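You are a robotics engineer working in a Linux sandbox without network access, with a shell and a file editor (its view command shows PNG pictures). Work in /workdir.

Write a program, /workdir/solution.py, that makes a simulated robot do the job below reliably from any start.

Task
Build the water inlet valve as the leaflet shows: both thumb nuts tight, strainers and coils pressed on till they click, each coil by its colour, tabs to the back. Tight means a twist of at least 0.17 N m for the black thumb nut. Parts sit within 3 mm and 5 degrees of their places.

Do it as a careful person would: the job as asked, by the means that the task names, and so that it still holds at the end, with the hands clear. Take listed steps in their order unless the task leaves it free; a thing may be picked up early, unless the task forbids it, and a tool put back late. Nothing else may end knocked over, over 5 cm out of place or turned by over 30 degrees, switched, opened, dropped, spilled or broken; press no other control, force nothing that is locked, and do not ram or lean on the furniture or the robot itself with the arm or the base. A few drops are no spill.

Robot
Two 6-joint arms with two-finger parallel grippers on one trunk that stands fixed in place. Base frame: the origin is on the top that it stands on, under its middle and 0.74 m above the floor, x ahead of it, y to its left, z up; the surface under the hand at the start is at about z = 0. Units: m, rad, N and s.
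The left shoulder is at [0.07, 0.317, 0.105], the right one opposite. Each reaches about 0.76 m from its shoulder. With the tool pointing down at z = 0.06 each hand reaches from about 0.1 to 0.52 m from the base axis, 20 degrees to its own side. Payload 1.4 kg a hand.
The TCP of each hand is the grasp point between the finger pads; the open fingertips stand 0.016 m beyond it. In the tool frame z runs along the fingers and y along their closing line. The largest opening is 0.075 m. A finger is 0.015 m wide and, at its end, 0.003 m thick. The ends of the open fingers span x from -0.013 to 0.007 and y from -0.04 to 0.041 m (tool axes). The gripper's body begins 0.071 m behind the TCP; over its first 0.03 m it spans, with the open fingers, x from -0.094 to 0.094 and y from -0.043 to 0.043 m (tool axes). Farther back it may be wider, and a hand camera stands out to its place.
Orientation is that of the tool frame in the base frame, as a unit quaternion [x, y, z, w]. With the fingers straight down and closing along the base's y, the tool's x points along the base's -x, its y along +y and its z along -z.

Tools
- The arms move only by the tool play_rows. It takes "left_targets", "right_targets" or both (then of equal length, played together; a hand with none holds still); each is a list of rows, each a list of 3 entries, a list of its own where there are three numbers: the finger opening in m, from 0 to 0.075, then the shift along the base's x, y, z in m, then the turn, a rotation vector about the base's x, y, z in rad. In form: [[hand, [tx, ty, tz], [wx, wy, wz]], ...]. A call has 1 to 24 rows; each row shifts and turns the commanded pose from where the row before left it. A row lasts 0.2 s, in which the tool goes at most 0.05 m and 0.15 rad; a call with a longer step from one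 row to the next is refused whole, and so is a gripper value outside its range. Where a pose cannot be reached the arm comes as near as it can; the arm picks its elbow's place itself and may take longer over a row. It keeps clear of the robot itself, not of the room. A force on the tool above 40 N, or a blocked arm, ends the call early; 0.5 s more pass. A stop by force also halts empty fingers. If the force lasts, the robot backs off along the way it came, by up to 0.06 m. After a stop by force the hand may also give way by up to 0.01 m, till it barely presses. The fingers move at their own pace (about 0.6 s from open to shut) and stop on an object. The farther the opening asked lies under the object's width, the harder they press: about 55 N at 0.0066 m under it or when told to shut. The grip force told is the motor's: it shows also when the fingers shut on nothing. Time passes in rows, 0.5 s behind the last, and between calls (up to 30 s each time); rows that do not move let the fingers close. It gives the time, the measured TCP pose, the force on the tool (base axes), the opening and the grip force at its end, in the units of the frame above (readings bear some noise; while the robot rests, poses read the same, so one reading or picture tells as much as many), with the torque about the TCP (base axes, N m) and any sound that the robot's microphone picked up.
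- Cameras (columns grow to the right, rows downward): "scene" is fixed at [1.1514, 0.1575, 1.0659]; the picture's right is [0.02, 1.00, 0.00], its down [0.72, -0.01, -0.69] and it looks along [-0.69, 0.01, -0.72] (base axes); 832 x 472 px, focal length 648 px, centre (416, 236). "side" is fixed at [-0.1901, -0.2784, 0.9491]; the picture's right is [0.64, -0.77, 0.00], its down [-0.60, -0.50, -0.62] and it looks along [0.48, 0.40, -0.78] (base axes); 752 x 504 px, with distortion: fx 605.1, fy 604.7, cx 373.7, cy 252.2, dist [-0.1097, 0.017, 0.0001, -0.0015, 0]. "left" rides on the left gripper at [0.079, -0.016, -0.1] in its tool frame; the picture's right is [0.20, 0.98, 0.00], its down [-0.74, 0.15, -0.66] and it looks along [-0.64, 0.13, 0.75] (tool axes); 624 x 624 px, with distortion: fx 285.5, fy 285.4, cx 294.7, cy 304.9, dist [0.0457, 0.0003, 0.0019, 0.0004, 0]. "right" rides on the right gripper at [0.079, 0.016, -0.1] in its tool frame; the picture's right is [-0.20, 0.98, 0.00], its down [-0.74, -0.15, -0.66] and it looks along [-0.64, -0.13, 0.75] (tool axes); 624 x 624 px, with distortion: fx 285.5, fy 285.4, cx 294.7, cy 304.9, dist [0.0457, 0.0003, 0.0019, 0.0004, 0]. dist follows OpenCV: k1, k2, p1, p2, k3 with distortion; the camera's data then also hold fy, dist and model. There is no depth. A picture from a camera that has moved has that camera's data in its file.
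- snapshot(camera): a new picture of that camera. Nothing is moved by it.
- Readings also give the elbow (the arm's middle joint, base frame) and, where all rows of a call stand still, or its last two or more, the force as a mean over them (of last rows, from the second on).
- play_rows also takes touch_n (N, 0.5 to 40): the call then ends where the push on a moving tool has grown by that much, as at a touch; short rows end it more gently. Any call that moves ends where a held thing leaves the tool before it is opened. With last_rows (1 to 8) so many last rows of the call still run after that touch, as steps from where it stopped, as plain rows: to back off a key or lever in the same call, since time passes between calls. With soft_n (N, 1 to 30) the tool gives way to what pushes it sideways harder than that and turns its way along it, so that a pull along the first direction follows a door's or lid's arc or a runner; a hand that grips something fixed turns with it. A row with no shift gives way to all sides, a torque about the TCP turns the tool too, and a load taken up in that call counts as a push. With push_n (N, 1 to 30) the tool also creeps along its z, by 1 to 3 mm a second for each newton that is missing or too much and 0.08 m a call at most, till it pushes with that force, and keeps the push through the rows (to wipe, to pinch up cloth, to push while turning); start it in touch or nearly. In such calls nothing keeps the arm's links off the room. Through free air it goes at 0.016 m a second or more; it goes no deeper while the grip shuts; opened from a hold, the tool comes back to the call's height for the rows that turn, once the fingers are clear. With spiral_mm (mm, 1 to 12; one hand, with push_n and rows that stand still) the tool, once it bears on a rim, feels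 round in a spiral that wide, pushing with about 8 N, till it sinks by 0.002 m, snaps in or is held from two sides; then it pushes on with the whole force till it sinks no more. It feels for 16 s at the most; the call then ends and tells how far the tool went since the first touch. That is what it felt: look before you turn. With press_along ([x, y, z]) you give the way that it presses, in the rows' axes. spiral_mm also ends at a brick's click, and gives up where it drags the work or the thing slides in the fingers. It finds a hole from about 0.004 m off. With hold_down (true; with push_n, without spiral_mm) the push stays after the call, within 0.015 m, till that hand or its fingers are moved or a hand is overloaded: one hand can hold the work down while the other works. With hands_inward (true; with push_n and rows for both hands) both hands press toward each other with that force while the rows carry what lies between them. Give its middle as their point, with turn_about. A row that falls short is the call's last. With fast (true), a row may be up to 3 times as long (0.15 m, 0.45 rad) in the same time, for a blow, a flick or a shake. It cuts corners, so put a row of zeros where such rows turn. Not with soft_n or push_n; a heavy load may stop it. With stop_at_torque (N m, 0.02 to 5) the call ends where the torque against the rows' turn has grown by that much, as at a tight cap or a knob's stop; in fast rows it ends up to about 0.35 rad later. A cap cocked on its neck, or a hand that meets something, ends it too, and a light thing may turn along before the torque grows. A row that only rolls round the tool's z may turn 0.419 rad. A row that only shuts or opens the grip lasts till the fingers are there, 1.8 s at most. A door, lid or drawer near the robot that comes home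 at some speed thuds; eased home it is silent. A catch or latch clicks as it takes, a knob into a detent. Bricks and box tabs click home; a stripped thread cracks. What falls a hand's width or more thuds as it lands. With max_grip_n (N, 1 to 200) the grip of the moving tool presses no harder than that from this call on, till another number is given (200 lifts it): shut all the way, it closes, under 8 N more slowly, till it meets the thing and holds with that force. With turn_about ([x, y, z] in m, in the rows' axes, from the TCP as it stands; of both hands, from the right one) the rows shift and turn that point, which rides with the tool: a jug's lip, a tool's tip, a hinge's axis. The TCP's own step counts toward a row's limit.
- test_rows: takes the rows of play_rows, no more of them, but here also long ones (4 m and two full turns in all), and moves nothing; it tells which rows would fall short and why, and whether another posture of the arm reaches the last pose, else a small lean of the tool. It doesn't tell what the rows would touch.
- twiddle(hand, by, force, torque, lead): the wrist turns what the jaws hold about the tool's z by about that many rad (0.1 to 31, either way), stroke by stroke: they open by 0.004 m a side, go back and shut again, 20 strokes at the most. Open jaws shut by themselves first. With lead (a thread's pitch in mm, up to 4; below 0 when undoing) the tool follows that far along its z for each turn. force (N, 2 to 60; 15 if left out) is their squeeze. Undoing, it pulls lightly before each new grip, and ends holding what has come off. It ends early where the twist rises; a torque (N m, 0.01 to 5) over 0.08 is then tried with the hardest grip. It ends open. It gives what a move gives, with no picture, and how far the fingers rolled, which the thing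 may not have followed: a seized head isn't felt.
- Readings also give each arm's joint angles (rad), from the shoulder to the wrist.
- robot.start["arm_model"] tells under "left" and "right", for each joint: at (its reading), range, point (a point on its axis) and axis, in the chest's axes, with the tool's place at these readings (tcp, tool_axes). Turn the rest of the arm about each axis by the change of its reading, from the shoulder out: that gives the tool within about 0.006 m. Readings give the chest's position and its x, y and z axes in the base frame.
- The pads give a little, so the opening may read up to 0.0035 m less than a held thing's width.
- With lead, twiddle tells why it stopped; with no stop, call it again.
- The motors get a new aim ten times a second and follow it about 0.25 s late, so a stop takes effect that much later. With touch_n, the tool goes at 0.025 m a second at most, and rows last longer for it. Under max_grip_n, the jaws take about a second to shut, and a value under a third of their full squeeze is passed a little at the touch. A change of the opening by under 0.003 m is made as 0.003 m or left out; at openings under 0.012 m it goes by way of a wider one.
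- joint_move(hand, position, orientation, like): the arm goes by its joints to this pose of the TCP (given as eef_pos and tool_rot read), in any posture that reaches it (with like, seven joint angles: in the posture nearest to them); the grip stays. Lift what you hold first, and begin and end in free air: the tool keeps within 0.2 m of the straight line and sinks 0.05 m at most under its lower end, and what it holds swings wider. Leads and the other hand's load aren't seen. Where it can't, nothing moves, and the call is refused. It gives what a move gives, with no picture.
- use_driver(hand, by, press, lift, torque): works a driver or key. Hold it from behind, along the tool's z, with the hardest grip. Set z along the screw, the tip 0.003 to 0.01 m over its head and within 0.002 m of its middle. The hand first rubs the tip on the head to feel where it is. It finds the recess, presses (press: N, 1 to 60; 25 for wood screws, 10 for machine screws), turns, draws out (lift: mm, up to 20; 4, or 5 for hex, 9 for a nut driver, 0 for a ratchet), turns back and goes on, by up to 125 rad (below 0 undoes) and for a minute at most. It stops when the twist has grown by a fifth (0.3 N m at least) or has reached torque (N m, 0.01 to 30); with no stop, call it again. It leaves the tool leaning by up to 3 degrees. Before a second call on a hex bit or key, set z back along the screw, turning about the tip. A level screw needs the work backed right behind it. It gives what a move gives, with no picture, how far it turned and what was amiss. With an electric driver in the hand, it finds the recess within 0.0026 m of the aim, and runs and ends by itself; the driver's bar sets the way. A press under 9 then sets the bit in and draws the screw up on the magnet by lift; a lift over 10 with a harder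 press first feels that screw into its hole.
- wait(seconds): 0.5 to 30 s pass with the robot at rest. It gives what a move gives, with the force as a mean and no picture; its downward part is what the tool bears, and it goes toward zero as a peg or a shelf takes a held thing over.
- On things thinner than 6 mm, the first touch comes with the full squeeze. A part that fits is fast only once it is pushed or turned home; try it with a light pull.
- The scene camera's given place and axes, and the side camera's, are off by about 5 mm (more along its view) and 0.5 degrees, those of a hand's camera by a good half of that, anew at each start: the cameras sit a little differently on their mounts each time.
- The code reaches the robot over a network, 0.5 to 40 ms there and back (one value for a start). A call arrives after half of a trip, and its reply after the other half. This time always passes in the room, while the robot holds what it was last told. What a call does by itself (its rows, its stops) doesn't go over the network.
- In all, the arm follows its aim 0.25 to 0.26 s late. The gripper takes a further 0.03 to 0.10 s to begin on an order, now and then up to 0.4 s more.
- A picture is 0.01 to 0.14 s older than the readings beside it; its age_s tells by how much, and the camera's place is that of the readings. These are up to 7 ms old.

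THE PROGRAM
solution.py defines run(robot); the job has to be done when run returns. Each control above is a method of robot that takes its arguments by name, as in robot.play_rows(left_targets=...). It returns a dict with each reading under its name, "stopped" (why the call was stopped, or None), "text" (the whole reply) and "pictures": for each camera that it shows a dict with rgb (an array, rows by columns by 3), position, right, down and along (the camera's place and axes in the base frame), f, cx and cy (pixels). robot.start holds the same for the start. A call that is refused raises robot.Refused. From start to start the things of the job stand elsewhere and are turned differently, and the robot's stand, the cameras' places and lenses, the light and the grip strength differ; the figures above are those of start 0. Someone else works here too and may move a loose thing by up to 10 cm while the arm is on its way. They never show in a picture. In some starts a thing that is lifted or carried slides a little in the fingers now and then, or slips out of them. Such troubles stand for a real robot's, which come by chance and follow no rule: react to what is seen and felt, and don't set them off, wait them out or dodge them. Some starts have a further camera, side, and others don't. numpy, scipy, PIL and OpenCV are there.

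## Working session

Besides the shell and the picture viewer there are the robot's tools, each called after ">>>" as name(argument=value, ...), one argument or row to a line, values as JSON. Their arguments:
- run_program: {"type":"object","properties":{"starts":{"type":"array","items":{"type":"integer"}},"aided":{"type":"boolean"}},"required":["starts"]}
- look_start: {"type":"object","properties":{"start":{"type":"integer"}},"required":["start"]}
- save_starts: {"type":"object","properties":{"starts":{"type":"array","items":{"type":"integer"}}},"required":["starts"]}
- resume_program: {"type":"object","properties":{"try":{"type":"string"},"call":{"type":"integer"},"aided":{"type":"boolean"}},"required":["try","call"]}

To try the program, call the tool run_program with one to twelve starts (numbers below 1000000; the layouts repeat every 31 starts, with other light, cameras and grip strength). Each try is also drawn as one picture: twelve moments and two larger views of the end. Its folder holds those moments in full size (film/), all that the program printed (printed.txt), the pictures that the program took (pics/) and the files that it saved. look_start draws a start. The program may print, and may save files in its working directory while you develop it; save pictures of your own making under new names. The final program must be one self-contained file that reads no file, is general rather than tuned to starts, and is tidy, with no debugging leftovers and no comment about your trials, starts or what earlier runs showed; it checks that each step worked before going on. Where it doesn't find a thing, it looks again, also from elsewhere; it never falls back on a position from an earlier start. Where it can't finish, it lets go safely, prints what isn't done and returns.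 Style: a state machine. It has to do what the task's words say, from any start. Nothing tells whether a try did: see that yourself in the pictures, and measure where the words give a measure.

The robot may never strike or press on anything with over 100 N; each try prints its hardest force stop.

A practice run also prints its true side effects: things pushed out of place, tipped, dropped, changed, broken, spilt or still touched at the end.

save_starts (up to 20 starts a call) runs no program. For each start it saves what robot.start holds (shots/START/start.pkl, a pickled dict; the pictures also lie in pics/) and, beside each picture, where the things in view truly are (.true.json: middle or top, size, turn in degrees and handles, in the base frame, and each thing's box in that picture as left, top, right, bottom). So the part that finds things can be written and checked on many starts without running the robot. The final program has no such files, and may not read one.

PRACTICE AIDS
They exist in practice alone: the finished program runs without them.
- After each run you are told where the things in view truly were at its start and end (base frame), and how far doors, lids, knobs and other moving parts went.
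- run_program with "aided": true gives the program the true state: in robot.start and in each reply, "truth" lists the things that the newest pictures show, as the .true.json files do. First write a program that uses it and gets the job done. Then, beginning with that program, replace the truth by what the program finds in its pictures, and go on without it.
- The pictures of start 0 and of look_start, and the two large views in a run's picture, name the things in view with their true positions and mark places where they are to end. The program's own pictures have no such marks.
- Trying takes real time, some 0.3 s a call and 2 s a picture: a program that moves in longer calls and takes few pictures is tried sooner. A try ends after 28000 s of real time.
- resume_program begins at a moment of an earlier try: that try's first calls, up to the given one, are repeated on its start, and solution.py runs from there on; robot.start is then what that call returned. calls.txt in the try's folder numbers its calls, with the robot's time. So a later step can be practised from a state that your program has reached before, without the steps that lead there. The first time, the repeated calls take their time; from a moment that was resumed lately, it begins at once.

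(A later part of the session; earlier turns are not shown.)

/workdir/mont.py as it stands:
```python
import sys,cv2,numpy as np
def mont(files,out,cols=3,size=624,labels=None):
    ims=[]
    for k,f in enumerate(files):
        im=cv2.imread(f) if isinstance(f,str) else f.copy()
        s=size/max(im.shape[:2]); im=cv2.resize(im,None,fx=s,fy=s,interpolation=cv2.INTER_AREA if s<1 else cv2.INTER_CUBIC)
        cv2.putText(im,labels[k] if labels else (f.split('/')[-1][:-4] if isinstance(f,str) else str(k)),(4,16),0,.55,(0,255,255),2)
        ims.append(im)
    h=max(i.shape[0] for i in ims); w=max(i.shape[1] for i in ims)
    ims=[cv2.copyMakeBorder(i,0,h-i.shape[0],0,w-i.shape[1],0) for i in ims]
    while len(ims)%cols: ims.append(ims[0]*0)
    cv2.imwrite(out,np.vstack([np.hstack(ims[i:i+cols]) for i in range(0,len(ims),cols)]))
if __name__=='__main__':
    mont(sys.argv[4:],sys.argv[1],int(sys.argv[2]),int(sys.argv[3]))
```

```bash
cd /workdir; cat src/g_hands.py
```

```text
# ----------------------------------------------------------------------------------- handling

LOOK = 22 * MM  # how far above a part's top the fingertips wait while the camera looks at it

# Twists in N m as they are read, which is with up to 0.15 N m of the joints' friction.  The lesser
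# one counts where the pads slip on the knurl before the other is reached.
AMPLE_TWIST, LEAST_TWIST = 0.45, 0.34


@dataclass
class Grasp:
    """How an arm takes a part: the tool's heading against the part, and its lean.  Where the tool
    has to stand aside, along the closing line, one finger draws the part in as they shut."""
    arm: Arm
    kind: Kind
    heading: float
    lean: float = 0.0
    aside: float = 0.0
    spare: float = 20 * MM  # how much wider than the part the fingers open
    cost: float = 0.0

    @property
    def opening(self):
        return self.kind.width + self.spare + 2 * abs(self.aside)

    def tool(self, lower=0.0):
        """The tool's pose in the part's frame."""
        R = pointing_down(self.heading, self.lean)
        height = self.kind.tips - lower + 4 * MM + 3 * MM * abs(self.lean)
        return pose(R, UP * height - R[:, 2] * (TIP - 4 * MM) + R[:, 1] * self.aside)


class Planner:
    """Chooses grasps, wrist turns and places that the arms can reach with the fingers clear."""

    LEANS = (0, -0.23, 0.23, -0.46, 0.46, -0.69)

    def __init__(self, bench):
        self.bench = bench

    def cost(self, arm, tool, gap, but=None, rise=0.012):
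        """How awkward a tool pose is; None if it can't be had, also when raised by rise."""
        q = arm.joints_for(tool)
        if q is None or arm.chain.margin(q) < 0.07:
            return None
        q = arm.joints_for(shifted(tool, UP * rise), q)
        if q is None or arm.chain.margin(q) < 0.04:
            return None
        room = self.bench.clearance(apply(tool, finger_points(gap)), but)
        if room < 1.0 * MM:
            return None
        return 0.15 * abs(q[5]) + 3 * max(0.0, 0.25 - arm.chain.margin(q)) + max(0.0, 9 - room / MM) / 4

    def feasible(self, arm, tool, gap, rise=0.03):
        """Asks the robot whether it gets there and has some room to correct, without meeting itself."""
        self.bench.make_room(arm)
        try:
            goal, outward = arm.reaching(tool), arm.outward(tool[:3, 3])
            room = [arm.reaching(shifted(tool, 7 * MM * way), goal)
                    for way in (-outward, np.cross(UP, outward), -UP, -np.cross(UP, outward))]
            way = arm.route(arm.q, arm.reaching(shifted(tool, UP * rise), goal), Bench.TRAVEL)
            return arm.allows(way[::-2][::-1] + [goal] + room, gap)
        except Setback:
            return False

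    def can_take(self, grasp, T):
        return self.feasible(grasp.arm, T @ grasp.tool(), grasp.opening)

    def picks(self, arm, part, leans=(0,)):
        """The grasps of a part by an arm, the best first."""
        kind, grasps = part.kind, []
        if apart(arm.base, part.position) > 0.55:
            return grasps
        cramped = len(leans) > 1 and kind is not PLATE and apart(arm.base, part.position) < 0.14
        for heading in ALL_ROUND if kind.grips is None else kind.grips:
            outward = np.sign(np.sin(arm.azimuth(part.position) - yaw_of(part.pose) - heading))
            tried = sum(g.arm is arm and abs(np.sin(g.heading - heading)) < 0.6 for g in part.spurned)
            askew = 0 if kind.grips is None else abs(np.sin(2 * heading))
            for lean, off_centre, spare in product(leans, range(1 + cramped), (20 * MM, 11 * MM)):
                grasp = Grasp(arm, kind, heading, lean, off_centre * outward * (OPEN - kind.width - spare) / 2, spare)
                cost = self.cost(arm, part.upright @ grasp.tool(), grasp.opening, part)
                if cost is not None:
                    grasp.cost = cost + 2 * abs(lean) + off_centre + 2 * (spare < 15 * MM) + 0.4 * askew + 3 * tried
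                    grasps.append(grasp)
        return sorted(grasps, key=lambda grasp: grasp.cost)

    def fitting(self, grasp, seat):
        """The least awkward turn for a part so held to go into its seat: (cost, turn), or None."""
        kind, options = grasp.kind, []
        for turn in ALL_ROUND if kind.turns is None else kind.turns:
            tool = self.bench.valve @ seat.pose(turn, kind.seated + kind.slide) @ grasp.tool()
            cost = self.cost(grasp.arm, tool, kind.width + 5 * MM, rise=kind.mouths[0] - kind.seated + 2 * MM)
            if cost is not None:
                options.append((cost + 0.3 * abs(np.cos(turn + grasp.heading)), turn, tool))
        return next(((cost, turn) for cost, turn, tool in sorted(options, key=lambda option: option[0])
                     if self.feasible(grasp.arm, tool, kind.width)), None)

    def fittings(self, seat):
        """For each heading of the builder's tool on a part that can go into the seat: (cost, turn)."""
        kind, builder = seat.kind, self.bench.builder
        if kind.grips is None:
            best = self.fitting(Grasp(builder, kind, 0.0), seat)
            return {heading: (best[0], best[1] - heading) for heading in ALL_ROUND if best}
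        found = {heading: self.fitting(Grasp(builder, kind, heading), seat) for heading in kind.grips}
        return {heading: best for heading, best in found.items() if best}

    def direct(self, part, fittings):
        """The builder's best upright grasp that leads straight into the seat, or None."""
        grasps = [grasp for grasp in self.picks(self.bench.builder, part) if grasp.heading in fittings]
        grasps.sort(key=lambda grasp: grasp.cost + fittings[grasp.heading][0])
        return next((grasp for grasp in grasps if self.can_take(grasp, part.upright)), None)

    def any_grasp(self, part):
        """The best grasp by either arm, leaning if it has to."""
        grasps = [grasp for arm in self.bench.arms for grasp in self.picks(arm, part, self.LEANS)]
        grasps.sort(key=lambda grasp: grasp.cost)
        return next((grasp for grasp in grasps if self.can_take(grasp, part.upright)), None)

    def free_places(self, kind, but=None):
        """Poses on the bare table where a part has room round it, those between the arms first."""
        bench = self.bench
        length = kind.span + 0.014
        footprint = np.mgrid[-length:length + MM:length / 6, 0:1, 0.008:1].reshape(3, -1).T
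        spots = np.mgrid[0.11:0.42:0.02, -0.3:0.301:0.02, 0:1].reshape(3, -1).T
        strain = lambda spot: (sum(max(0.0, apart(spot, arm.base) - 0.3) for arm in bench.arms)
                               + max(0.0, 0.17 - apart(spot, (0, 0))))
        for room in (0.045, 0.03):
            for spot in sorted(spots, key=strain):
                if (bench.on_tray(spot) or not 0.17 < apart(spot, bench.builder.base) < 0.43
                        or any(apart(spot, other) < 0.05 for other in bench.blocked)):
                    continue
                places = [standing(spot, yaw) for yaw in ALL_ROUND]
                places = [T for T in places if bench.clearance(apply(T, footprint), but) > room]
                if places:
                    yield places

    def staging(self, grasp, part, fittings):
        """Where the part, so held, is best put down for the builder to take it into its seat."""
        kind = grasp.kind
        for places in self.free_places(kind, part):
            options = []
            for T in places:
                cost = self.cost(grasp.arm, T @ grasp.tool(), kind.width + 20 * MM, part)
                if cost is None:
                    continue
                next_grasps = [] if kind.grips is None else self.picks(self.bench.builder, Part(kind, T))
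                onward = [g.cost + fittings[g.heading][0] for g in next_grasps if g.heading in fittings]
                if onward or kind.grips is None:
                    options.append((cost + min(onward, default=0.0), T))
            for _, T in sorted(options, key=lambda option: option[0])[:4]:
                if self.can_take(grasp, T) and self.direct(Part(kind, T), fittings):
                    return T
        return None


class Hand:
    """An arm at work on one part."""

    def __init__(self, bench, grasp):
        self.bench, self.grasp, self.arm, self.kind = bench, grasp, grasp.arm, grasp.kind
        self.held = None   # the part's pose in the tool's frame
        self.grip_gap = 0.0

    # Taking.

    def locate(self, view, guess, reach):
        """A loose part's pose as this view shows it, or None."""
        round_part, shape = self.kind.grips is None, self.bench.in_context(self.kind.shape, guess)
        turns = (0,) if round_part else (-4, 0, 4) if self.kind is PLATE else range(0, 360, 10)
        guess = snap(view, shape, [stepped(guess, [0, 0, t * DEG, 0, 0, 0]) for t in turns], reach)
        doubt = [0.7 * DEG, 0.7 * DEG, 1e-4 if round_part else 10 * DEG, 5 * MM, 5 * MM, 3 * MM]
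        found = fit(view, shape, guess, doubt, widths=(3, 3, 2, 2, 1.5, 1, 1))
        return found.pose if found.quality > 0.5 else None

    def grasp_pose(self, part):
        """The fingertips reach past the plate's lower face where that is off the table."""
        return part.upright @ self.grasp.tool(3 * MM if self.kind is PLATE and part.position[2] > 10 * MM else 0)

    def approach(self, part):
        """Brings the open fingers round the part; tells whether it is still turned as was planned for."""
        arm, kind, yaw = self.arm, self.kind, yaw_of(part.pose)
        arm.opening = self.grasp.opening
        rise = UP * (kind.top - kind.tips + LOOK)
        self.bench.travel(arm, arm.reaching(shifted(self.grasp_pose(part), rise)))
        self.look_at(part, 22)
        if abs(wrap(yaw_of(part.pose) - yaw)) > 20 * DEG:
            return False
        above = shifted(self.grasp_pose(part), UP * 3 * MM)
        if not (arm.line(shifted(above, 0.6 * rise)) and arm.line(above, still=2)):
            raise Setback("the fingers were stopped on their way down")
        self.look_at(part, 8)
        return True

    def look_at(self, part, reach):
        seen = self.locate(self.bench.picture(self.arm), part.pose, reach)
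        if seen is None:
            raise Setback(f"the {self.kind.name} is no longer where it was")
        part.pose = seen

    def take(self, part):
        arm, goal = self.arm, self.grasp_pose(part)
        arm.settle(goal, across=1.0 * MM, upward=0.7 * MM, turn=1.2 * DEG)
        error = difference(goal, arm.pose())
        if np.hypot(*error[:2]) > 3.5 * MM or abs(error[2]) > 2 * MM:
            raise Setback(f"the fingers did not get round the {self.kind.name}")
        before = arm.pose()
        arm.grip(0.0)
        if not -4.5 * MM < arm.gap - self.kind.width < 2.5 * MM:
            raise Setback(f"the fingers did not close on the {self.kind.name}")
        self.grip_gap = arm.gap
        held = inv(before) @ part.pose
        held[1, 3] -= apply(held, self.pivot)[1]
        if self.kind is PLATE:
            held[:3, :3] = self.grasp.tool()[:3, :3].T
        self.held = held

    def lift(self, fresh=False):
        """Raises the part clear of the table or of its seat, and looks at how it is held."""
        foot = self.foot()[:3, 3]
        if self.bench.over_valve(foot):
            self.arm.rise(max(0.0, self.kind.mouths[0] + 9 * MM - foot[2]), pace=0.2)
        else:
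            self.arm.rise(25 * MM)
        self.check_hold()
        self.look_in_hand(self.bench.picture(self.arm), fresh)

    @property
    def pivot(self):
        """The point of the part that lies between the fingertips."""
        return UP * min(self.kind.tips + 4 * MM, self.kind.top / 2 + self.kind.tips / 2)

    # Carrying.

    def holding(self):
        return self.held is not None and abs(self.arm.gap - self.grip_gap) < 2.5 * MM

    def check_hold(self):
        if not self.holding():
            raise Setback(f"the {self.kind.name} slipped out of the fingers")

    def foot(self):
        return self.arm.pose() @ self.held

    def carry(self, target, height):
        """Takes the part to the pose target, with its foot at least height over the table on the way."""
        arm = self.arm
        try:
            self.bench.travel(arm, arm.reaching(target @ inv(self.held)), height + (arm.pose() - self.foot())[2, 3])
        finally:
            self.check_hold()

    def look_in_hand(self, view, fresh=False):
        """Measures how the part sits in the fingers, and hides it for what else is looked for.
        An earlier measure stands till another one is clearly better, as when the part has slid."""
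        shape, guess = self.kind.shape, view.tool @ self.held
        doubt = np.array([DEG, DEG, 1e-4 if self.kind.grips is None else 3 * DEG] + [1.5 * MM] * 3)
        wide_doubt = 3 * doubt
        if self.kind is DIAPHRAGM:  # rubber gives in the grip, so its size tells little of its distance
            shape = shape.squashed(self.held[1, :3], (13 * MM - self.arm.gap) / (29 * MM))
            doubt[5] = 0.3 * MM
        measure = lambda guess, doubt: fit(view, shape, guess, doubt, self.pivot, (2, 1.5, 1, 1))
        known = fit(view, shape, guess, doubt / 30, self.pivot, (1,))
        found = best_of([measure(guess, doubt), measure(snap(view, shape, [guess], 7), doubt)])
        if found.quality < 0.55 or (found.quality > known.quality + 0.2 and not fresh):
            pivot = apply(self.held, self.pivot)
            swung = [view.tool @ pose(rot([0, tilt * DEG, 0]), pivot) @ shifted(self.held, -pivot)
                     for tilt in range(-32, 33, 8)]
            other = best_of([measure(snap(view, shape, [T], 20), wide_doubt) for T in swung])
            found = other if other.quality > found.quality + 0.1 else found
        if fresh or found.quality > known.quality + 0.2:
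            self.held = inv(view.tool) @ found.pose
        view.hide(shape.hulls(), view.tool @ self.held)

    # Putting down.

    def lower(self, target):
        """Lowers the part straight onto the pose target and a little beyond; gives how far it stops short."""
        self.arm.line(shifted(target, -UP * 1.5 * MM) @ inv(self.held), pace=0.15)
        return self.foot()[2, 3] - target[2, 3]

    def bear(self, force, q=None):
        """Presses straight down from the readings q; tells whether the arm went through with it."""
        arm = self.arm
        aim = arm.bearing(arm.q if q is None else q, force)
        return arm.play([arm.aim + (aim - arm.aim) * share for share in (1 / 3, 2 / 3, 1, 1)])

    def open(self):
        """Eases off and opens the fingers as far as there is room."""
        arm = self.arm
        arm.play([arm.q])
        roomy = lambda gap: self.bench.clearance(apply(arm.pose(), finger_points(gap))) > 2.5 * MM
        arm.grip(next(filter(roomy, self.kind.width + np.array([20, 14, 9]) * MM), self.kind.width + 5 * MM))

    def let_go(self):
        self.open()
        self.held = None
        self.arm.anchor()
        self.arm.rise(self.kind.top - self.kind.tips + LOOK, pace=0.3)

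    def set_down(self, target):
        """Puts the part on the table; gives its pose there."""
        arm = self.arm
        self.carry(shifted(target, UP * 25 * MM), 0.1)
        self.look_in_hand(self.bench.picture(arm))
        arm.line(shifted(target, UP * 8 * MM) @ inv(self.held))
        arm.settle(shifted(target, UP * 7 * MM) @ inv(self.held), 4 * MM, 3 * MM, 0.7 * DEG)
        if self.lower(shifted(target, -UP * 1.5 * MM)) > 7 * MM:
            self.bench.blocked.append(target[:3, 3])
            raise Setback(f"something is in the way of the {self.kind.name}")
        self.check_hold()
        placed = self.foot()
        self.let_go()
        return standing(placed[:3, 3], yaw_of(placed))

    # Fitting.

    def sight(self):
        """One picture tells both how the part is held and where the valve is; gives the valve's pose."""
        self.check_hold()
        view = self.bench.picture(self.arm)
        self.look_in_hand(view)
        if tilt_of(self.grasp.tool() @ self.held) > 10 * DEG:
            raise Setback(f"the {self.kind.name} has swung in the fingers")
        return self.bench.follow_valve(view)

    def sinking(self, depth):
        """The turn of the shoulder alone that lowers the tool by depth, and the level drift it brings."""
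        way = self.arm.chain.jacobian(self.arm.link + self.arm.offset)[1][:3, 1]
        angle = -depth / way[2]
        return angle, way * angle * [1, 1, 0]

    def align(self, place):
        """Holds the part over a place on the valve till a picture shows that the shoulder alone
        will lower it in; gives that place's pose."""
        for look in range(8):
            mouth = self.sight() @ place
            error = difference(self.foot(), mouth)
            landing = error[:3] + self.sinking(error[2] + MM)[1]
            miss = np.hypot(*landing[:2]) + abs(error[5]) * self.kind.span
            if (miss < (0.5 + 0.04 * look) * MM and 0.3 * MM < error[2] < 4.5 * MM
                    and np.linalg.norm(error[3:]) < 1.5 * DEG):
                break
            goal = shifted(mouth, UP * 2.5 * MM - self.sinking(3.5 * MM)[1])
            self.arm.settle(goal @ inv(self.held), 0.3 * MM, 0.9 * MM, 0.8 * DEG,
                            0.15 * DEG if self.kind.span else 0.8 * DEG, tries=16)
            self.arm.play([self.arm.aim])
        return mouth

    def learn_from_rim(self, place):
        """A part that bears on the rim is level with it, which tells its distance from the camera."""
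        rim = self.sight() @ place
        sight_line = self.held[:3, 3] - self.arm.mount[:3, 3]
        sight_line /= (self.arm.pose()[:3, :3] @ sight_line)[2]
        rise = rim[2, 3] - self.foot()[2, 3]
        if abs(rise) < 3.5 * MM:
            self.held = shifted(self.held, sight_line * rise)

    def enter(self, mouth, place):
        """Lowers the part into the mouth by the shoulder alone; tells whether it went in."""
        arm, shoulder = self.arm, np.eye(6)[1]
        start, height = arm.q + shoulder * arm.FRICTION[1], self.foot()[2, 3] - mouth[2, 3]
        for depths in (np.linspace(-height, 5 * MM, 5), (6.5 * MM, 8 * MM)):
            arm.play([start + shoulder * self.sinking(height + depth)[0] for depth in [*depths, depths[-1]]])
            if mouth[2, 3] - self.foot()[2, 3] > 3 * MM:
                return True
        if self.kind.grips is None:
            self.learn_from_rim(place)
        arm.play([start - shoulder * (2 * arm.FRICTION[1] + self.sinking(MM)[0])] * 2)
        arm.anchor()
        return False

    def insert(self, seat, turn):
        """Takes the part through the mouths of its seat and down as far as it goes by itself."""
        kind = self.kind
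        self.carry(self.bench.valve @ seat.pose(turn, kind.mouths[0] + 9 * MM), 0.1)
        mouth = None
        for height in kind.mouths:
            if mouth is not None:
                self.arm.line(shifted(mouth, UP * (height + 6 * MM - mouth[2, 3])) @ inv(self.held), 0.15, still=2)
            for scatter in (0, 0, 0.3, 0.4, 0.5, 0.7, 0.9):
                place = shifted(seat.pose(turn, height), self.bench.chance.normal(0, scatter * MM, 3) * [1, 1, 0])
                mouth = self.align(place)
                if self.enter(mouth, place):
                    break
            else:
                raise Setback(f"the {seat} does not go in")
        rest = shifted(mouth, UP * (kind.seated + kind.slide - kind.mouths[-1]))
        short = self.lower(rest)
        if kind is not DIAPHRAGM:
            self.bear(3)
            short = self.foot()[2, 3] - rest[2, 3]
        self.check_hold()
        if short > (6 if kind.fasten == "press" else 3.5) * MM:
            raise Setback(f"the {seat} stops short")
        return rest

    def press(self):
        """Presses harder and harder till the part clicks; tells whether it did."""
        arm, clicks, q = self.arm, self.arm.clicks, self.arm.q
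        for force in np.arange(9, 50, 3):
            if not self.bear(force, q) or arm.clicks > clicks or arm.force[2] > 35:
                break
        self.bear(0, q)
        return arm.clicks > clicks

    # Screwing: the tool swings about the nut's axis; swing is its turn from pointing outward, clockwise.

    def swung(self, axis, swing):
        return pose(pointing_down(self.arm.azimuth(axis) - swing), axis)

    def swing(self, axis):
        return wrap(self.arm.azimuth(axis) - heading_of(self.arm.pose()))

    def arc(self, axis, end):
        start, path = self.swing(axis), [self.arm.q]
        for swing in np.linspace(start, end, int(abs(end - start) / 0.14) + 2)[1:]:
            path.append(self.arm.reaching(self.swung(axis, swing), path[-1]))
        return path[1:]

    def swing_limit(self, axis, side):
        """How far the tool can swing to that side."""
        arm, swing = self.arm, self.swing(axis)
        for limit in side * np.arange(1.6, side * swing, -0.2):
            path = self.arc(axis, limit + 0.15 * side)
            if min(map(arm.chain.margin, path)) > 0.03 and arm.allows(path, self.kind.width + 15 * MM):
                return limit
        return swing

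    def regrip(self, axis, swing):
        arm = self.arm
        arm.play([arm.q])
        arm.grip(self.kind.width + 15 * MM)
        arm.anchor()
        arm.follow(self.arc(axis, swing))
        arm.settle(self.swung(axis, swing), 1.5 * MM, 1.5 * MM, 2 * DEG)
        arm.grip(0.0)
        self.check_hold()

    def tighten(self, axis, limit):
        """Turns on in small steps till the twist is ample; gives the greatest twist that was read."""
        arm, most = self.arm, 0.0
        for swing in np.arange(self.swing(axis), limit, 4 * DEG)[1:]:
            moved = arm.play([arm.reaching(self.swung(axis, swing), arm.q)] * 2)
            most = max(most, arm.torque[2])
            if most > AMPLE_TWIST or not moved:
                break
        return most

    def screw(self, rest):
        """Runs the nut down stroke by stroke and tightens it; tells whether it got tight."""
        arm = self.arm
        axis = rest[:3, 3] + UP * (TIP + 5.5 * MM - self.kind.slide)
        first, last = self.swing_limit(axis, -1), self.swing_limit(axis, 1)
        turned, twists = 0.0, []
        while turned < 70 and last - first > 0.5:
            self.regrip(axis, first)
            path = self.arc(axis, last)
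            if turned < 5:
                self.bear(2)
                path = [arm.bearing(q, 2) for q in path]
            ran = arm.play(path, stop_at_torque=0.1)
            turned += max(0.5, self.swing(axis) - first)
            if not ran and turned > 15:
                self.regrip(axis, max(first, min(-0.5, last - 1.2)))
                twists.append(self.tighten(axis, min(last, 0.9)))
                if twists[-1] > AMPLE_TWIST or min([0.0, *twists][-2:]) > LEAST_TWIST:
                    return True
        return False
```

```bash
cd /workdir; cat src/h_job.py; cat dev.py
```

```text
# --------------------------------------------------------------------------- the state machine

class Job:
    """Each state is a method that does its bit and returns the next state."""

    PATIENCE = 10  # setbacks that one step may have

    def __init__(self, robot):
        self.bench = Bench(robot)
        self.planner = Planner(self.bench)
        self.views = []
        self.seat = None       # the step at hand
        self.fittings = None   # how the builder can bring a part into that seat
        self.part = self.hand = None
        self.place = None      # where the part is put down, unless it goes straight into the seat
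        self.rest = None       # where it has come to rest in the seat
        self.fastened = False
        self.spot = None       # where a part was lost
        self.setbacks = self.rounds = 0

    def run(self):
        state = self.wake
        while state is not None:
            try:
                state = state()
            except (Setback, self.bench.robot.Refused, ArithmeticError, ValueError) as setback:
                print(f"Setback: {setback}.")
                self.setbacks += 1
                endings = [self.give_up, self.withdraw, self.report]
                state = ([self.recover] * self.PATIENCE + endings)[self.setbacks - 1]

    # Getting to know the bench.

    def wake(self):
        bench = self.bench
        for arm in bench.arms:
            bench.calibrate_mount(arm, bench.robot.start["pictures"][arm.side])
            bench.park(arm)
        return self.survey

    def survey(self):
        self.views = self.bench.survey()
        return self.calibrate

    def calibrate(self):
        bench = self.bench
        guess = find_valve(self.views, bench)
        bench.builder, bench.helper = sorted(bench.arms, key=lambda arm: apart(arm.base, guess[:3, 3]))
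        bench.valve = None
        bench.valve = bench.calibrate_joints(bench.builder, guess)
        bench.calibrate_joints(bench.helper, bench.valve)
        for view in self.views:
            view.camera = view.arm.pose(view.joints) @ view.arm.mount
        bench.trays = find_trays(self.views, bench)
        bench.parts = find_parts(self.views, bench)
        self.seat, self.setbacks = bench.seats[0], 0
        return self.choose if self.all_found() else self.search

    def all_found(self):
        return not any(self.bench.lacks(kind, self.bench.parts) for kind in KINDS)

    def search(self):
        """Looks for loose parts where one was lost and, if any is still lacking, everywhere."""
        bench, spot, self.spot = self.bench, self.spot, None
        older = bench.parts if spot is None else sorted(bench.parts, key=lambda part: -apart(part.position, spot))
        bench.note(find_parts(bench.survey(spot), bench), older)
        return self.choose if spot is None or self.all_found() else self.search

    # One step of the leaflet.

    def choose(self):
        """Picks a part for the seat at hand and the way of that part: straight in, or by a stop."""
        bench, planner = self.bench, self.planner
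        self.hand = self.place = None
        self.rounds += 1
        if self.rounds > 2 * self.PATIENCE:
            return self.give_up
        parts = [part for part in bench.parts if part.kind is self.seat.kind]
        if not parts:
            raise Setback(f"no {self.seat.kind.name} is to be seen")
        self.fittings = planner.fittings(self.seat)
        on_valve = [part for part in parts if bench.over_valve(part.position)]
        for self.part in on_valve or sorted(parts, key=lambda part: apart(part.position, bench.builder.base)):
            grasp = planner.direct(self.part, self.fittings)
            if grasp is None:
                grasp = planner.any_grasp(self.part)
                self.place = grasp and planner.staging(grasp, self.part, self.fittings)
                if self.place is None:
                    continue
            self.hand = Hand(bench, grasp)
            return self.pick
        raise Setback(f"no {self.seat.kind.name} can be brought to its seat")

    def pick(self):
        hand, part = self.hand, self.part
        self.fastened, part.doubted = False, True
        part.spurned.append(hand.grasp)
        if not hand.approach(part):
            part.doubted, part.spurned = False, []
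            return self.choose
        hand.take(part)
        self.bench.parts.remove(part)
        self.rest = self.bench.valve @ self.seat.pose(0, NUT.seated + NUT.slide)
        if part.kind is NUT and np.linalg.norm(part.position - self.rest[:3, 3] + UP * 3 * MM) < 6 * MM:
            self.rest[:2, 3] = part.position[:2]
            return self.screw
        hand.lift(fresh=True)
        return self.insert if self.place is None else self.hand_over

    def hand_over(self):
        self.bench.parts.append(Part(self.seat.kind, self.hand.set_down(self.place)))
        return self.choose

    def insert(self):
        self.rest = self.hand.insert(self.seat, self.fittings[self.hand.grasp.heading][1])
        return {"lay": self.release, "press": self.press, "screw": self.screw}[self.seat.kind.fasten]

    def press(self):
        self.fastened = self.hand.press()
        if not self.fastened:
            raise Setback(f"the {self.seat} does not click")
        return self.release

    def screw(self):
        self.fastened = self.hand.screw(self.rest)
        return self.release

    def release(self):
        self.hand.let_go()
        return self.check

    def check(self):
        if not self.is_done(self.bench.in_seat(self.seat, self.bench.picture(self.hand.arm))):
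            raise Setback(f"the {self.seat} is not home")
        return self.tick_off

    def is_done(self, T):
        return T is not None and self.seat.holds(T) and (self.fastened or self.seat.kind.fasten == "lay")

    def tick_off(self):
        self.seat.done, self.hand = True, None
        self.setbacks = self.rounds = 0
        waiting = [seat for seat in self.bench.seats if not seat.done]
        if waiting:
            self.seat = waiting[0]
            return self.choose
        return self.withdraw

    # Setbacks and endings.

    def recover(self):
        """A part that is still held gets another go, or is put down to be taken anew."""
        hand = self.hand
        if self.seat is None:
            return self.survey
        if hand is None:
            return self.search
        if hand.holding() and not self.fastened:
            hand.lift()
            return self.insert if self.place is None and self.setbacks % 2 else self.put_aside
        self.hand, self.spot = None, hand.arm.pose()[:3, 3]
        hand.let_go()
        return self.inspect if self.bench.over_valve(self.spot, 0.03) else self.search

    def put_aside(self):
        self.place = self.planner.staging(self.hand.grasp, self.part, self.fittings)
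        if self.place is None:
            raise Setback(f"there is no room to put the {self.seat.kind.name} down")
        return self.hand_over

    def inspect(self):
        """Takes a close look at the seat: its part may be home, sit askew or be missing."""
        bench, seat, kind = self.bench, self.seat, self.seat.kind
        bench.parts = [part for part in bench.parts if not bench.over_valve(part.position)]
        headings = sorted(self.fittings, key=lambda heading: self.fittings[heading][0])
        seen = None
        for heading, height in zip(headings * 2, (LOOK / 2, LOOK)):
            over = seat.pose(self.fittings[heading][1], kind.mouths[0] + kind.top - kind.tips + height)
            tool = bench.valve @ over @ Grasp(bench.builder, kind, heading).tool()
            bench.travel(bench.builder, bench.builder.reaching(tool))
            T = bench.in_seat(seat, bench.picture(bench.builder))
            if self.is_done(T):
                return self.tick_off
            seen = seen if T is None else T
        if seen is None:
            return self.search
        bench.parts.append(Part(kind, bench.valve @ seen))
        return self.choose

    def give_up(self):
        """Puts down what is held, on the bare table if there is room."""
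        hand = self.hand
        if hand is not None and hand.holding() and not self.fastened:
            hand.lift()
            self.put_aside()
            self.hand_over()
        return self.withdraw

    def withdraw(self):
        if self.hand is not None and self.hand.held is not None:
            self.hand.let_go()
        if self.bench.active is not None:
            self.bench.park(self.bench.active)
        return self.report

    def report(self):
        missing = [str(seat) for seat in self.bench.seats if not seat.done]
        print("Not done: " + ", ".join(missing) + "." if missing else "The valve is built.")


def run(robot):
    Job(robot).run()
# ---- development harness
import pickle, time, traceback
np.set_printoptions(precision=2,suppress=True,linewidth=200)
import sys,os,resource; T0=time.time()
class Stream:
    f=open('rec.pkl','wb')
    def append(s,x): pickle.dump(x,s.f); s.f.flush()
REC=Stream(); OUT=open('log.txt','w'); NPIC=[0]
def log(*a): print(*a,file=OUT,flush=True)
class Rec:
    def __init__(s,r): s.r=r; s.start=r.start; s.Refused=r.Refused; s.n=0; s.t=0; s.truth=r.start.get('truth',[]); REC.append(('start',{},r.start))
    def __getattr__(s,name):
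        def call(**k):
            s.n+=1; rep=getattr(s.r,name)(**k); s.t=rep.get('t',s.t); c=dict(rep)
            if name=='snapshot':
                NPIC[0]+=1; s.truth=rep.get('truth',[]); c['pictures']={a:{**b,'rgb':cv2.imencode('.png',b['rgb'])[1]} for a,b in rep['pictures'].items()}
            elif name!='test_rows':
                extra=[l for l in rep['text'].split('\n') if not any(l.startswith(p) for p in('t:','left_','right_','chest','left joints allow','right joints allow','truth'))]
                if extra or rep['stopped']: log(f'   [{s.n} t={s.t}] {name}',{a:b for a,b in k.items() if 'targets' not in a},rep['stopped'],extra)
            REC.append((name,k,c)); return rep
        return call
_fit=fit; FITS=[]; QUIET=[0]
def fit(view,shape,guess,spread,*a,**k):
    f=_fit(view,shape,guess,spread,*a,**k); d=difference(f.pose,guess)
    if QUIET[0]: return f
    name=next((k.name for k in KINDS if k.shape is shape),'valve' if len(shape.points)>300 else 'other')
    log(f'   fit#{NPIC[0]} {name} q={f.quality:.2f} n={f.count} at',f.pose[:3,3]*1e3,f'tilt {tilt_of(f.pose)/DEG:.1f} moved',d[:3]*1e3,d[3:]/DEG)
    FITS.append((NPIC[0],name,shape.outline(view,f.pose)[1].astype(np.float32),f.quality)); return f
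_settle=Arm.settle
def settle(s,goal,*a,**k):
    n=s.robot.n; e0=difference(goal,s.pose()); ok=_settle(s,goal,*a,**k); e=difference(goal,s.pose())
    log(f'   settle {ok} calls={s.robot.n-n} from',e0[:3]*1e3,e0[3:]/DEG,'to',e[:3]*1e3,e[3:]/DEG); return ok
Arm.settle=settle
def finish(robot):
    REC.append(('fits',{},FITS)); log('calls',robot.n,'pictures',NPIC[0],'t',robot.t,'cpu',time.process_time(),'wall',time.time()-T0,'MB',resource.getrusage(0).ru_maxrss//1024)
NAMES={'black thumb nut':'thumb nut'}
def rel(R,b,name,at):
    v=[a for a in R.truth if a['name']=='valve body']
    if v: R.W=standing(v[0]['centre'][:2]+[0],v[0]['yaw']*DEG)
    if 'W' not in R.__dict__: return
    for a in R.truth:
        p=apply(inv(R.W),a['centre'])
        if NAMES.get(a['name'],a['name'])==name and apart(p,at)<.022: log('   truth',a['name'],p*1e3,'yaw',round(a['yaw']-yaw_of(R.W)/DEG),'tilt',a.get('tilt'))
def trace(cls,name,after=None):
    f=getattr(cls,name)
    def g(s,*a,**k):
        try: r=f(s,*a,**k)
        except Exception as e:
            if not hasattr(e,'told'): e.told=1; log(f'SETBACK in {name}: {e} [call {RR[0].n} pic {NPIC[0]}]','' if isinstance(e,Setback) else traceback.format_exc())
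            raise
        if after: after(s,r,*a)
        return r
    g.__name__=name; setattr(cls,name,g)
RR=[None]
def _chosen(j,r):
    if j.hand: g=j.hand.grasp; log('=====',j.seat,'call',RR[0].n,'t',RR[0].t,'wall',round(time.time()-T0),g.arm.side,'part',j.part.position*1e3,f'heading {g.heading/DEG:.0f} lean {g.lean} cost {g.cost:.2f}','place',None if j.place is None else (j.place[:2,3]*1e3,round(yaw_of(j.place)/DEG)))
def _radial(h,v): o=h.arm.outward(h.foot()[:3,3]); return np.array([o,np.cross(UP,o),UP])@v
trace(Job,'choose',_chosen)
for n_ in('pick','hand_over','insert','press','screw','release','recover','survey','calibrate'): trace(Job,n_)
for n_ in('check','inspect','search','put_aside','give_up','withdraw'): trace(Job,n_)
def _in_seat(b,*a):
    QUIET[0]+=1
    try: T=_is(b,*a)
    finally: QUIET[0]-=1
    d=None if T is None else difference(T,a[0].pose())
    log(' INSEAT',NPIC[0],*([None] if d is None else [d[:3]*1e3,d[3:]/DEG])); rel(RR[0],b,a[0].kind.name,a[0].position); return T
_is=Bench.in_seat; Bench.in_seat=_in_seat
def _look(h,view,fresh=False):
    old=h.held; QUIET[0]+=1
    try: _lh(h,view,fresh)
    finally: QUIET[0]-=1
    if h.held is not old: d=difference(h.held,old); log(' HELD' if fresh else ' SLID',NPIC[0],h.held[:3,3]*1e3,'by',d[:3]*1e3,d[3:]/DEG)
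    FITS.append((NPIC[0],'held',h.kind.shape.outline(copy_unhidden(view),view.tool@h.held)[1].astype(np.float32),0))
def copy_unhidden(v): v=copy(v); v.hidden=v.hidden*0; return v
_lh=Hand.look_in_hand; Hand.look_in_hand=_look
def _rim(h,p):
    old=h.held; _lr(h,p); log(' RIM',(h.held-old)[:3,3]*1e3)
_lr=Hand.learn_from_rim; Hand.learn_from_rim=_rim
trace(Hand,'take',lambda h,r,*a:log(' TAKEN gap',h.arm.gap,'held',h.held[:3,3]*1e3,'tilt %.1f'%(tilt_of(h.foot())/DEG)))
trace(Hand,'align',lambda h,m,*a:log(' ALIGNED',_radial(h,(h.foot()-m)[:3,3])*1e3,difference(h.foot(),m)[3:]/DEG,'call',RR[0].n))
trace(Hand,'enter',lambda h,r,m,p:log(' ENTER',r,_radial(h,(h.foot()-m)[:3,3])*1e3,'F',h.arm.force))
trace(Hand,'lower',lambda h,r,*a:log(' LOWER short %.1f'%(r*1e3),'F',h.arm.force))
trace(Hand,'bear',lambda h,r,F,*a:log(' BEAR',F,r,'z %.1f'%(h.foot()[2,3]*1e3),'F',h.arm.force))
trace(Hand,'swing_limit',lambda h,r,*a:log(' LIMIT %.2f'%r))
trace(Hand,'regrip',lambda h,r,*a:log(' REGRIP',h.arm.gap,'z %.1f'%((h.arm.pose()[2,3]-TIP)*1e3)))
trace(Hand,'tighten',lambda h,r,ax,*a:log(' TIGHTEN',r,'swing %.2f'%h.swing(ax)))
trace(Bench,'calibrate_joints',lambda b,r,a,*k:log('CALIBRATED',a.side,a.offset/DEG,a.stand[:3,3]*1e3,r[:3,3]*1e3))
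trace(Bench,'survey',lambda b,r,*a:log('SURVEYED',NPIC[0],len(r)))
def quiet(name):
    f=globals()[name]
    def g(*a,**k):
        QUIET[0]+=1
        try: r=f(*a,**k)
        finally: QUIET[0]-=1
        if name=='find_parts': log('PARTS',[(p.kind.name,np.round(p.position*1e3).tolist(),round(yaw_of(p.pose)/DEG)) for p in r])
        if name=='find_trays': log('TRAYS',[(np.round(T[:2,3]*1e3).tolist(),round(yaw_of(T)/DEG)) for T in r])
        return r
    globals()[name]=g
for n_ in('find_parts','find_trays','find_valve'): quiet(n_)
def run(robot):
    R=RR[0]=Rec(robot)
    try: experiment(R) if 'experiment' in globals() else Job(R).run()
    except Exception: log(traceback.format_exc()); print(traceback.format_exc()[-300:])
    finish(R)
Job.PATIENCE=5
```

```bash
cd /workdir; cat dump.py dsl.py t53.py ed.py lg.sh mk.sh; ls; ls ds; df -h . | tail -1; free -m
```

```text
"""dump.py RUN SRC : replays a run with the code it ran with; saves the vision calls to ds/RUN.pkl"""
import sys,glob,pickle,cv2
from show import load
RUN,src=sys.argv[1:3]
exec(''.join(open(f).read() for f in sorted(glob.glob(src+'/*.py'))))
REC,FITS,S=load(RUN)
class Done(BaseException): pass
class Play:
    class Refused(Exception): pass
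    def __init__(s): s.start=REC[0][2]; s.n=0; s.pic=0; s.truth=None
    def __getattr__(s,name):
        def call(**k):
            s.n+=1
            if s.n>=len(REC): raise Done
            n,kk,r=REC[s.n]
            if n!=name:
                if name=='joint_move': s.n-=1; raise s.Refused()
                print('DIVERGED',s.n,n,name); raise Done
            if n=='snapshot':
                s.pic+=1; s.truth=r.get('truth'); s.raw=list(r['pictures'].values())[0]; r={**r,'pictures':{a:{**b,'rgb':cv2.imdecode(b['rgb'],1)} for a,b in r['pictures'].items()}}
            return r
        return call
R=Play(); OUT=[]; J=Job(R); Job.PATIENCE=5
def vs(v): return dict(pic=R.pic,call=R.n,raw=R.raw,camera=v.camera.copy(),tool=v.tool.copy(),gap=v.arm.gap,side=v.arm.side,hidden=cv2.imencode('.png',v.hidden)[1],truth=R.truth,done=[s.done for s in J.bench.seats],valve=None if J.bench.valve is None else J.bench.valve.copy())
def hook(cls,name,f):
    o=getattr(cls,name)
    def g(s,*a,**k):
        e=f(s,*a,**k)
        if e: e['fn']=name; OUT.append(e)
        r=o(s,*a,**k)
        if e: e['result']=s.held.copy() if name=='look_in_hand' else r
        return r
    setattr(cls,name,g)
idx=lambda s:None if s is None else J.bench.seats.index(s)
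hook(Bench,'lock_valve',lambda b,v,g,also=None: J.seat and dict(vs(v),guess=g.copy(),also=idx(also),seat=idx(J.seat)))
hook(Bench,'in_seat',lambda b,s,v:dict(vs(v),seat=idx(s)))
hook(Hand,'locate',lambda h,v,g,reach:dict(vs(v),guess=g.copy(),reach=reach,kind=KINDS.index(h.kind)))
hook(Hand,'look_in_hand',lambda h,v,fresh=False:dict(vs(v),held=h.held.copy(),fresh=fresh,kind=KINDS.index(h.kind),grasp=(h.grasp.heading,h.grasp.lean,h.grasp.aside)))
_pic=Bench.picture
def picture(b,arm): v=_pic(b,arm); v.info=dict(pic=R.pic,raw=R.raw,gap=arm.gap,truth=R.truth,side=arm.side); return v
Bench.picture=picture
_fp=find_parts
def find_parts(views,b):
    r=_fp(views,b); OUT.append(dict(fn='find_parts',pic=R.pic,done=[s.done for s in b.seats],valve=b.valve.copy(),trays=b.trays,result=[(KINDS.index(p.kind),p.pose) for p in r],views=[dict(v.info,camera=v.camera,tool=v.tool,hidden=cv2.imencode('.png',v.hidden)[1]) for v in views])); return r
try: J.run()
except Done: pass
print(RUN,R.n,len(REC),len(OUT)); pickle.dump(OUT,open(f'ds/{RUN}.pkl','wb'))
exec(open('/workdir/lib.py').read())
def entries(fn,runs='*',pics=None):
    for f in sorted(glob.glob(f'/workdir/ds/{runs}.pkl')):
        for e in pickle.load(open(f,'rb')):
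            if e['fn']==fn and (pics is None or e['pic'] in pics): e['run']=os.path.basename(f)[:-4].replace('_start','/'); yield e
def view_of(e):
    v=View({**e['raw'],'rgb':cv2.imdecode(e['raw']['rgb'],1)}); v.camera=e['camera']; v.tool=e['tool']; v.hidden=cv2.imdecode(e['hidden'],0); return v
def bench_of(e):
    b=Bench.__new__(Bench); b.valve=e['valve']; b.parts=[]; b.trays=[]
    b.seats=[Seat(kind,np.array([x*MM,y*MM,kind.seated]),d) for (kind,x,y),d in zip(LEAFLET,e['done'])]; return b
def tile(ims,c=None,name='s'):
    H=max(i.shape[0] for i in ims); W=max(i.shape[1] for i in ims); c=c or max(1,min(len(ims),1750//W))
    out=np.zeros((H*((len(ims)+c-1)//c),W*c,3),np.uint8)
    for i,im in enumerate(ims): out[i//c*H:i//c*H+im.shape[0],i%c*W:i%c*W+im.shape[1]]=im
    cv2.imwrite(f'/workdir/v/{name}.png',out)
def label(im,t): cv2.putText(im,str(t),(4,16),0,.55,(0,255,255),2); return im
def draw2(v,shape,T,s=2,box=None):
    P,px,n=shape.outline(v,T); o,w=nearest_edges(v,px,n,1); good=w*(np.abs(o)<.8)
    x0,y0,x1,y1=box or (0,0,624,624)
    im=cv2.resize(np.ascontiguousarray(v.rgb[y0:y1,x0:x1,::-1]),None,fx=s,fy=s,interpolation=cv2.INTER_CUBIC)
    for p,g in zip(px,good): cv2.circle(im,tuple(np.rint((p-[x0,y0]+.5)*s-.5).astype(int).tolist()),1,(0,255,0) if g>.5 else (0,0,255),-1)
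    return im
exec(open('/workdir/dsl.py').read())
def merged(b,skip=(),also=None):
    sh=b.assembly(also); sh=sh.amid(Shape(),np.zeros(3)); sh.walls=list(sh.walls)
    for s in b.seats:
        if s.done and s.kind not in skip:
            o=s.kind.shape; x,y,z=s.position
            sh.points=np.vstack([sh.points,o.points+s.position]); sh.tangents=np.vstack([sh.tangents,o.tangents])
            sh.walls+=[(c+[x,y,z,z,0,0],n) for c,n in o.walls]
    return sh
if __name__=='__main__':
  rows=[]
  D=[DEG]*3+[4*MM]*3; W=(4,3,2,1.5,1,1); last=None
  for e in entries('lock_valve'):
    if sum(e['done'])<7: continue
    key=(e['run'],e['seat'],e['also'])
    if key==last: continue
    last=key
    v=view_of(e); b=bench_of(e); also=None if e['also'] is None else b.seats[e['also']]; seat=b.seats[e['seat']]
    a=fit(v,b.assembly(also),e['guess'],D,widths=W); c=fit(v,merged(b,also=also),e['guess'],D,widths=W); d=fit(v,merged(b,(PLATE,),also),c.pose,D,widths=(1.5,1,1))
    at=lambda T:apply(T,seat.pose(0,seat.kind.mouths[0])[:3,3]); r=e['result']
    print(e['run'],e['pic'],e['seat'],'A' if also else ' ',f'q {a.quality:.2f} {c.quality:.2f} {d.quality:.2f}','old-all',None if r is None else np.round((at(r)-at(c.pose))*1e3,1),'noplate-all',np.round((at(d.pose)-at(c.pose))*1e3,1),f'tilt {tilt_of(c.pose)/DEG:.1f}')
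def sub(f,*pairs):
    s=open(f).read()
    for a,b in zip(pairs[::2],pairs[1::2]):
        assert s.count(a)==1,(f,s.count(a),a)
        s=s.replace(a,b)
    open(f,'w').write(s)
#!/bin/bash
# lg.sh RUN [pattern] : condensed log
for d in runs/$1*; do echo "## $d $(stat -c %y $d/log.txt | cut -c12-19)"; grep -E "${2:-=====|SETBACK|ENTER False|TIGHTEN|Traceback|Error|^calls|stopped|heard}" $d/log.txt | cut -c1-${3:-130}; done
#!/bin/bash
cd /workdir; cat src/*.py dev.py $1 > solution.py; python -m pyflakes solution.py 2>/dev/null | head; python -c "compile(open('solution.py').read(),'s','exec')"
a.txt
b.txt
body.pkl
cal.pkl
cal6.pkl
calls.py
cheat.py
crop.py
det.pkl
dev.py
ds
dsl.py
dump.py
ed.py
exp
hy.pkl
lg.sh
lib.py
mk.sh
mkresume.py
mont.py
parts.pkl
pics
plot.py
poses.pkl
rp.py
runs
shots
show.py
solution.py
src
start0
sv.py
t1.py
t10.py
t11.py
t12.py
t13.py
t14.py
t15.py
t16.py
t17.py
t18.py
t19.py
t2.py
t20.py
t21.py
t22.py
t23.py
t24.py
t25.py
t26.py
t27.py
t28.py
t29.py
t3.py
t30.py
t31.py
t32.py
t33.py
t34.py
t35.py
t36.py
t37.py
t38.py
t39.py
t4.py
t40.py
t41.py
t42.py
t43.py
t44.py
t45.py
t46.py
t47.py
t48.py
t49.py
t5.py
t50.py
t51.py
t52.py
t53.py
t54.py
t55.py
t56.py
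t57.py
t58.py
t59.py
t6.py
t60.py
t61.py
t62.py
t63.py
t7.py
t8.py
t9.py
truth.py
v
x1.py
x2.py
x3.py
x4.py
x5.py
023_start26.pkl
023_start33.pkl
023_start35.pkl
023_start36.pkl
023_start47.pkl
023_start62.pkl
023_start71.pkl
023_start73.pkl
src_023
/dev/vda        252G  7.0G   75G   9% /
               total        used        free      shared  buff/cache   available
Mem:            3984         340        2869          13        1012        3644
Swap:              0           0           0
```

View /workdir/start0/pics/000_scene.png

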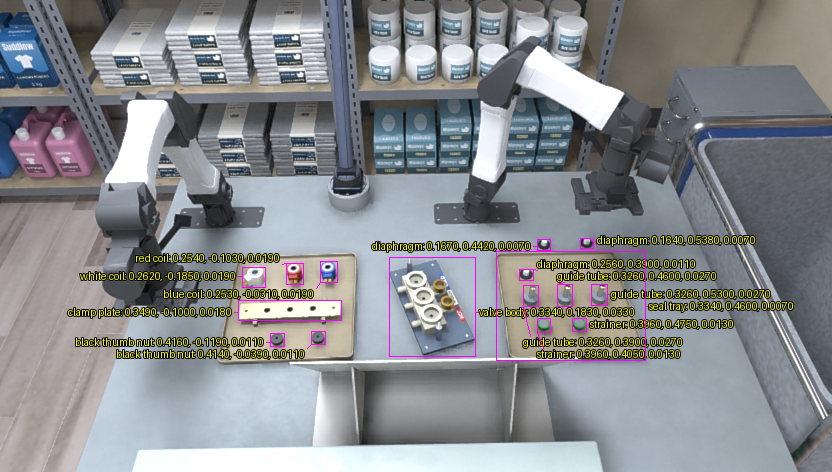

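```bash
cd /workdir; cat lib.py show.py; ls runs | tail -12; ls runs/023_start47; ./lg.sh 023_start47 'LIMIT|REGRIP|TIGHTEN|=====' 150 | head -80
```

```text
import glob,pickle,sys,os
for _f in sorted(glob.glob('/workdir/src/*.py')): exec(compile(open(_f).read(),_f,'exec'))
np.set_printoptions(precision=3,suppress=True,linewidth=170)
from mont import mont
def draw(view,shape,T,s=3,im=None,col=(0,255,0)):
    P,px,n=shape.outline(view,T)
    if im is None: im=cv2.resize(view.rgb[:,:,::-1],None,fx=s,fy=s,interpolation=cv2.INTER_CUBIC)
    for p in px: cv2.circle(im,tuple(np.rint((p+.5)*s-.5).astype(int).tolist()),1,col,-1)
    return im
"""show.py RUN n[,n..] [scale] [x0,y0,x1,y1] : hand pictures with fits"""
import sys,pickle,glob,cv2,numpy as np
from mont import mont
def load(run):
    d=glob.glob(f'/workdir/runs/{run}*')[0]; f=open(d+'/rec.pkl','rb'); REC=[]; FITS=[]
    try:
        while 1: REC.append(pickle.load(f))
    except (EOFError,pickle.UnpicklingError): pass
    if len(REC)==1: REC,FITS=REC[0]
    elif REC[-1][0]=='fits': FITS=REC.pop()[2]
    snaps=[r for r in REC if r[0]=='snapshot']; return REC,FITS,snaps
if __name__=='__main__':
    REC,FITS,snaps=load(sys.argv[1]); s=float(sys.argv[3]) if len(sys.argv)>3 else 1
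    box=[int(v) for v in sys.argv[4].split(',')] if len(sys.argv)>4 and sys.argv[4]!='-' else None
    ims=[]
    for n in map(int,sys.argv[2].split(',')):
        p=list(snaps[n-1][2]['pictures'].values())[0]; im=cv2.imdecode(p['rgb'],1)[:,:,::-1]
        x0,y0,x1,y1=box or (0,0,im.shape[1],im.shape[0])
        im=cv2.resize(np.ascontiguousarray(im[y0:y1,x0:x1]),None,fx=s,fy=s,interpolation=cv2.INTER_CUBIC if s>=1 else cv2.INTER_AREA)
        if len(sys.argv)<=5:
          for k,name,px,q in FITS:
            if k==n:
                for u in px: cv2.circle(im,tuple(np.rint((u-[x0,y0]+.5)*s-.5).astype(int).tolist()),1 if s>2 else 0,(0,255,0) if name=='valve' else (0,0,255),-1)
        cv2.putText(im,str(n),(4,16),0,.6,(0,255,255),2); ims.append(im)
    c=max(1,min(len(ims),int(1700//ims[0].shape[1]))); H=max(i.shape[0] for i in ims); W=max(i.shape[1] for i in ims)
    out=np.zeros((H*((len(ims)+c-1)//c),W*c,3),np.uint8)
    for i,im in enumerate(ims): out[i//c*H:i//c*H+im.shape[0],i%c*W:i%c*W+im.shape[1]]=im
    cv2.imwrite('/workdir/v/s.png',out)
022_start0
022_start16
022_start23
022_start3
023_start26
023_start33
023_start35
023_start36
023_start47
023_start62
023_start71
023_start73
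calls.txt
film
film.png
log.txt
pics
printed.txt
rec.pkl
solution.py
## runs/023_start47 03:11:44
===== diaphragm at -46 mm call 148 t 241.8 wall 260 left part [267.53 395.42   4.16] heading 30 lean 0 cost 0.01 place None
===== diaphragm at +0 mm call 204 t 301.9 wall 333 left part [190.87 514.58   2.31] heading 180 lean 0 cost 1.54 place None
===== diaphragm at +46 mm call 250 t 366.4 wall 403 left part [253.68 468.27   5.75] heading 45 lean 0 cost 0.01 place None
===== guide tube at -46 mm call 287 t 415.5 wall 458 left part [339.81 392.47   2.52] heading 15 lean 0 cost 0.01 place None
===== guide tube at +0 mm call 422 t 545.2 wall 642 left part [337.4  462.57   3.17] heading 30 lean 0 cost 0.00 place None
===== guide tube at +46 mm call 463 t 596.9 wall 709 left part [332.95 538.74   4.94] heading 45 lean 0 cost 0.01 place None
===== clamp plate at +0 mm call 553 t 694.4 wall 846 right part [378.09 -96.09  18.15] heading 0 lean 0 cost 0.14 place (array([170.,   0.]), 90)
===== clamp plate at +0 mm call 582 t 735.2 wall 896 left part [170.37   1.21   3.28] heading 180 lean 0 cost 0.05 place None
===== thumb nut at -88 mm call 678 t 843.3 wall 1086 left part [444.6  -35.16   4.07] heading 75 lean 0 cost 1.77 place None
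 LIMIT -1.60
 LIMIT 1.60
 REGRIP 0.0232 z 57.8
 REGRIP 0.0232 z 59.2
 REGRIP 0.0232 z 58.9
 REGRIP 0.0232 z 58.0
 REGRIP 0.0232 z 58.7
 REGRIP 0.0232 z 59.0
 REGRIP 0.0232 z 57.9
 REGRIP 0.0232 z 59.2
 REGRIP 0.0232 z 57.8
 REGRIP 0.0232 z 57.5
 REGRIP 0.0232 z 60.5
 REGRIP 0.0232 z 57.7
 REGRIP 0.0236 z 58.9
 TIGHTEN 0.47 swing -0.01
===== thumb nut at +88 mm call 846 t 1152.6 wall 1718 right part [ 449.12 -110.95    2.05] heading 15 lean 0 cost 0.03 place (array([170.,   0.]), 60)
===== thumb nut at +88 mm call 871 t 1190.5 wall 1756 left part [170.42  -0.25   0.39] heading 225 lean 0 cost 0.01 place None
===== thumb nut at +88 mm call 915 t 1259.7 wall 1815 left part [164.84   2.56   2.48] heading 285 lean 0 cost 0.01 place None
 LIMIT -1.60
 LIMIT 1.60
 REGRIP 0.0234 z 62.4
 REGRIP 0.0232 z 62.5
 REGRIP 0.0232 z 60.4
 REGRIP 0.0232 z 60.3
 REGRIP 0.0232 z 61.1
 REGRIP 0.0232 z 62.4
 REGRIP 0.0232 z 61.9
 REGRIP 0.0232 z 61.9
 REGRIP 0.0234 z 62.4
 REGRIP 0.0232 z 61.5
 REGRIP 0.0232 z 62.0
 REGRIP 0.0232 z 61.7
 REGRIP 0.0237 z 61.7
 TIGHTEN 0.49 swing 0.00
===== strainer at -23 mm call 1064 t 1540.4 wall 2380 left part [407.45 412.59   1.14] heading 15 lean 0 cost 0.01 place None
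===== strainer at +23 mm call 1106 t 1591.4 wall 2446 left part [407.53 479.65   1.99] heading 30 lean 0 cost 0.00 place None
===== red coil at -46 mm call 1158 t 1645.0 wall 2518 left part [251.5  -78.95   4.89] heading -90 lean 0 cost 1.42 place None
===== white coil at +0 mm call 1216 t 1714.7 wall 2609 right part [ 291.81 -185.36    4.16] heading 90 lean 0 cost 0.18 place (array([170.,   0.]), -4
===== white coil at +0 mm call 1234 t 1726.5 wall 2622 right part [ 300.53 -184.64    3.4 ] heading 90 lean 0 cost 0.19 place (array([170.,   0.]), -4
===== white coil at +0 mm call 1269 t 1769.2 wall 2656 left part [170.32  -1.06   0.91] heading -90 lean 0 cost 0.15 place None
===== blue coil at +46 mm call 1320 t 1826.3 wall 2729 left part [272.8  -24.31   5.13] heading 90 lean 0 cost 0.14 place None
```

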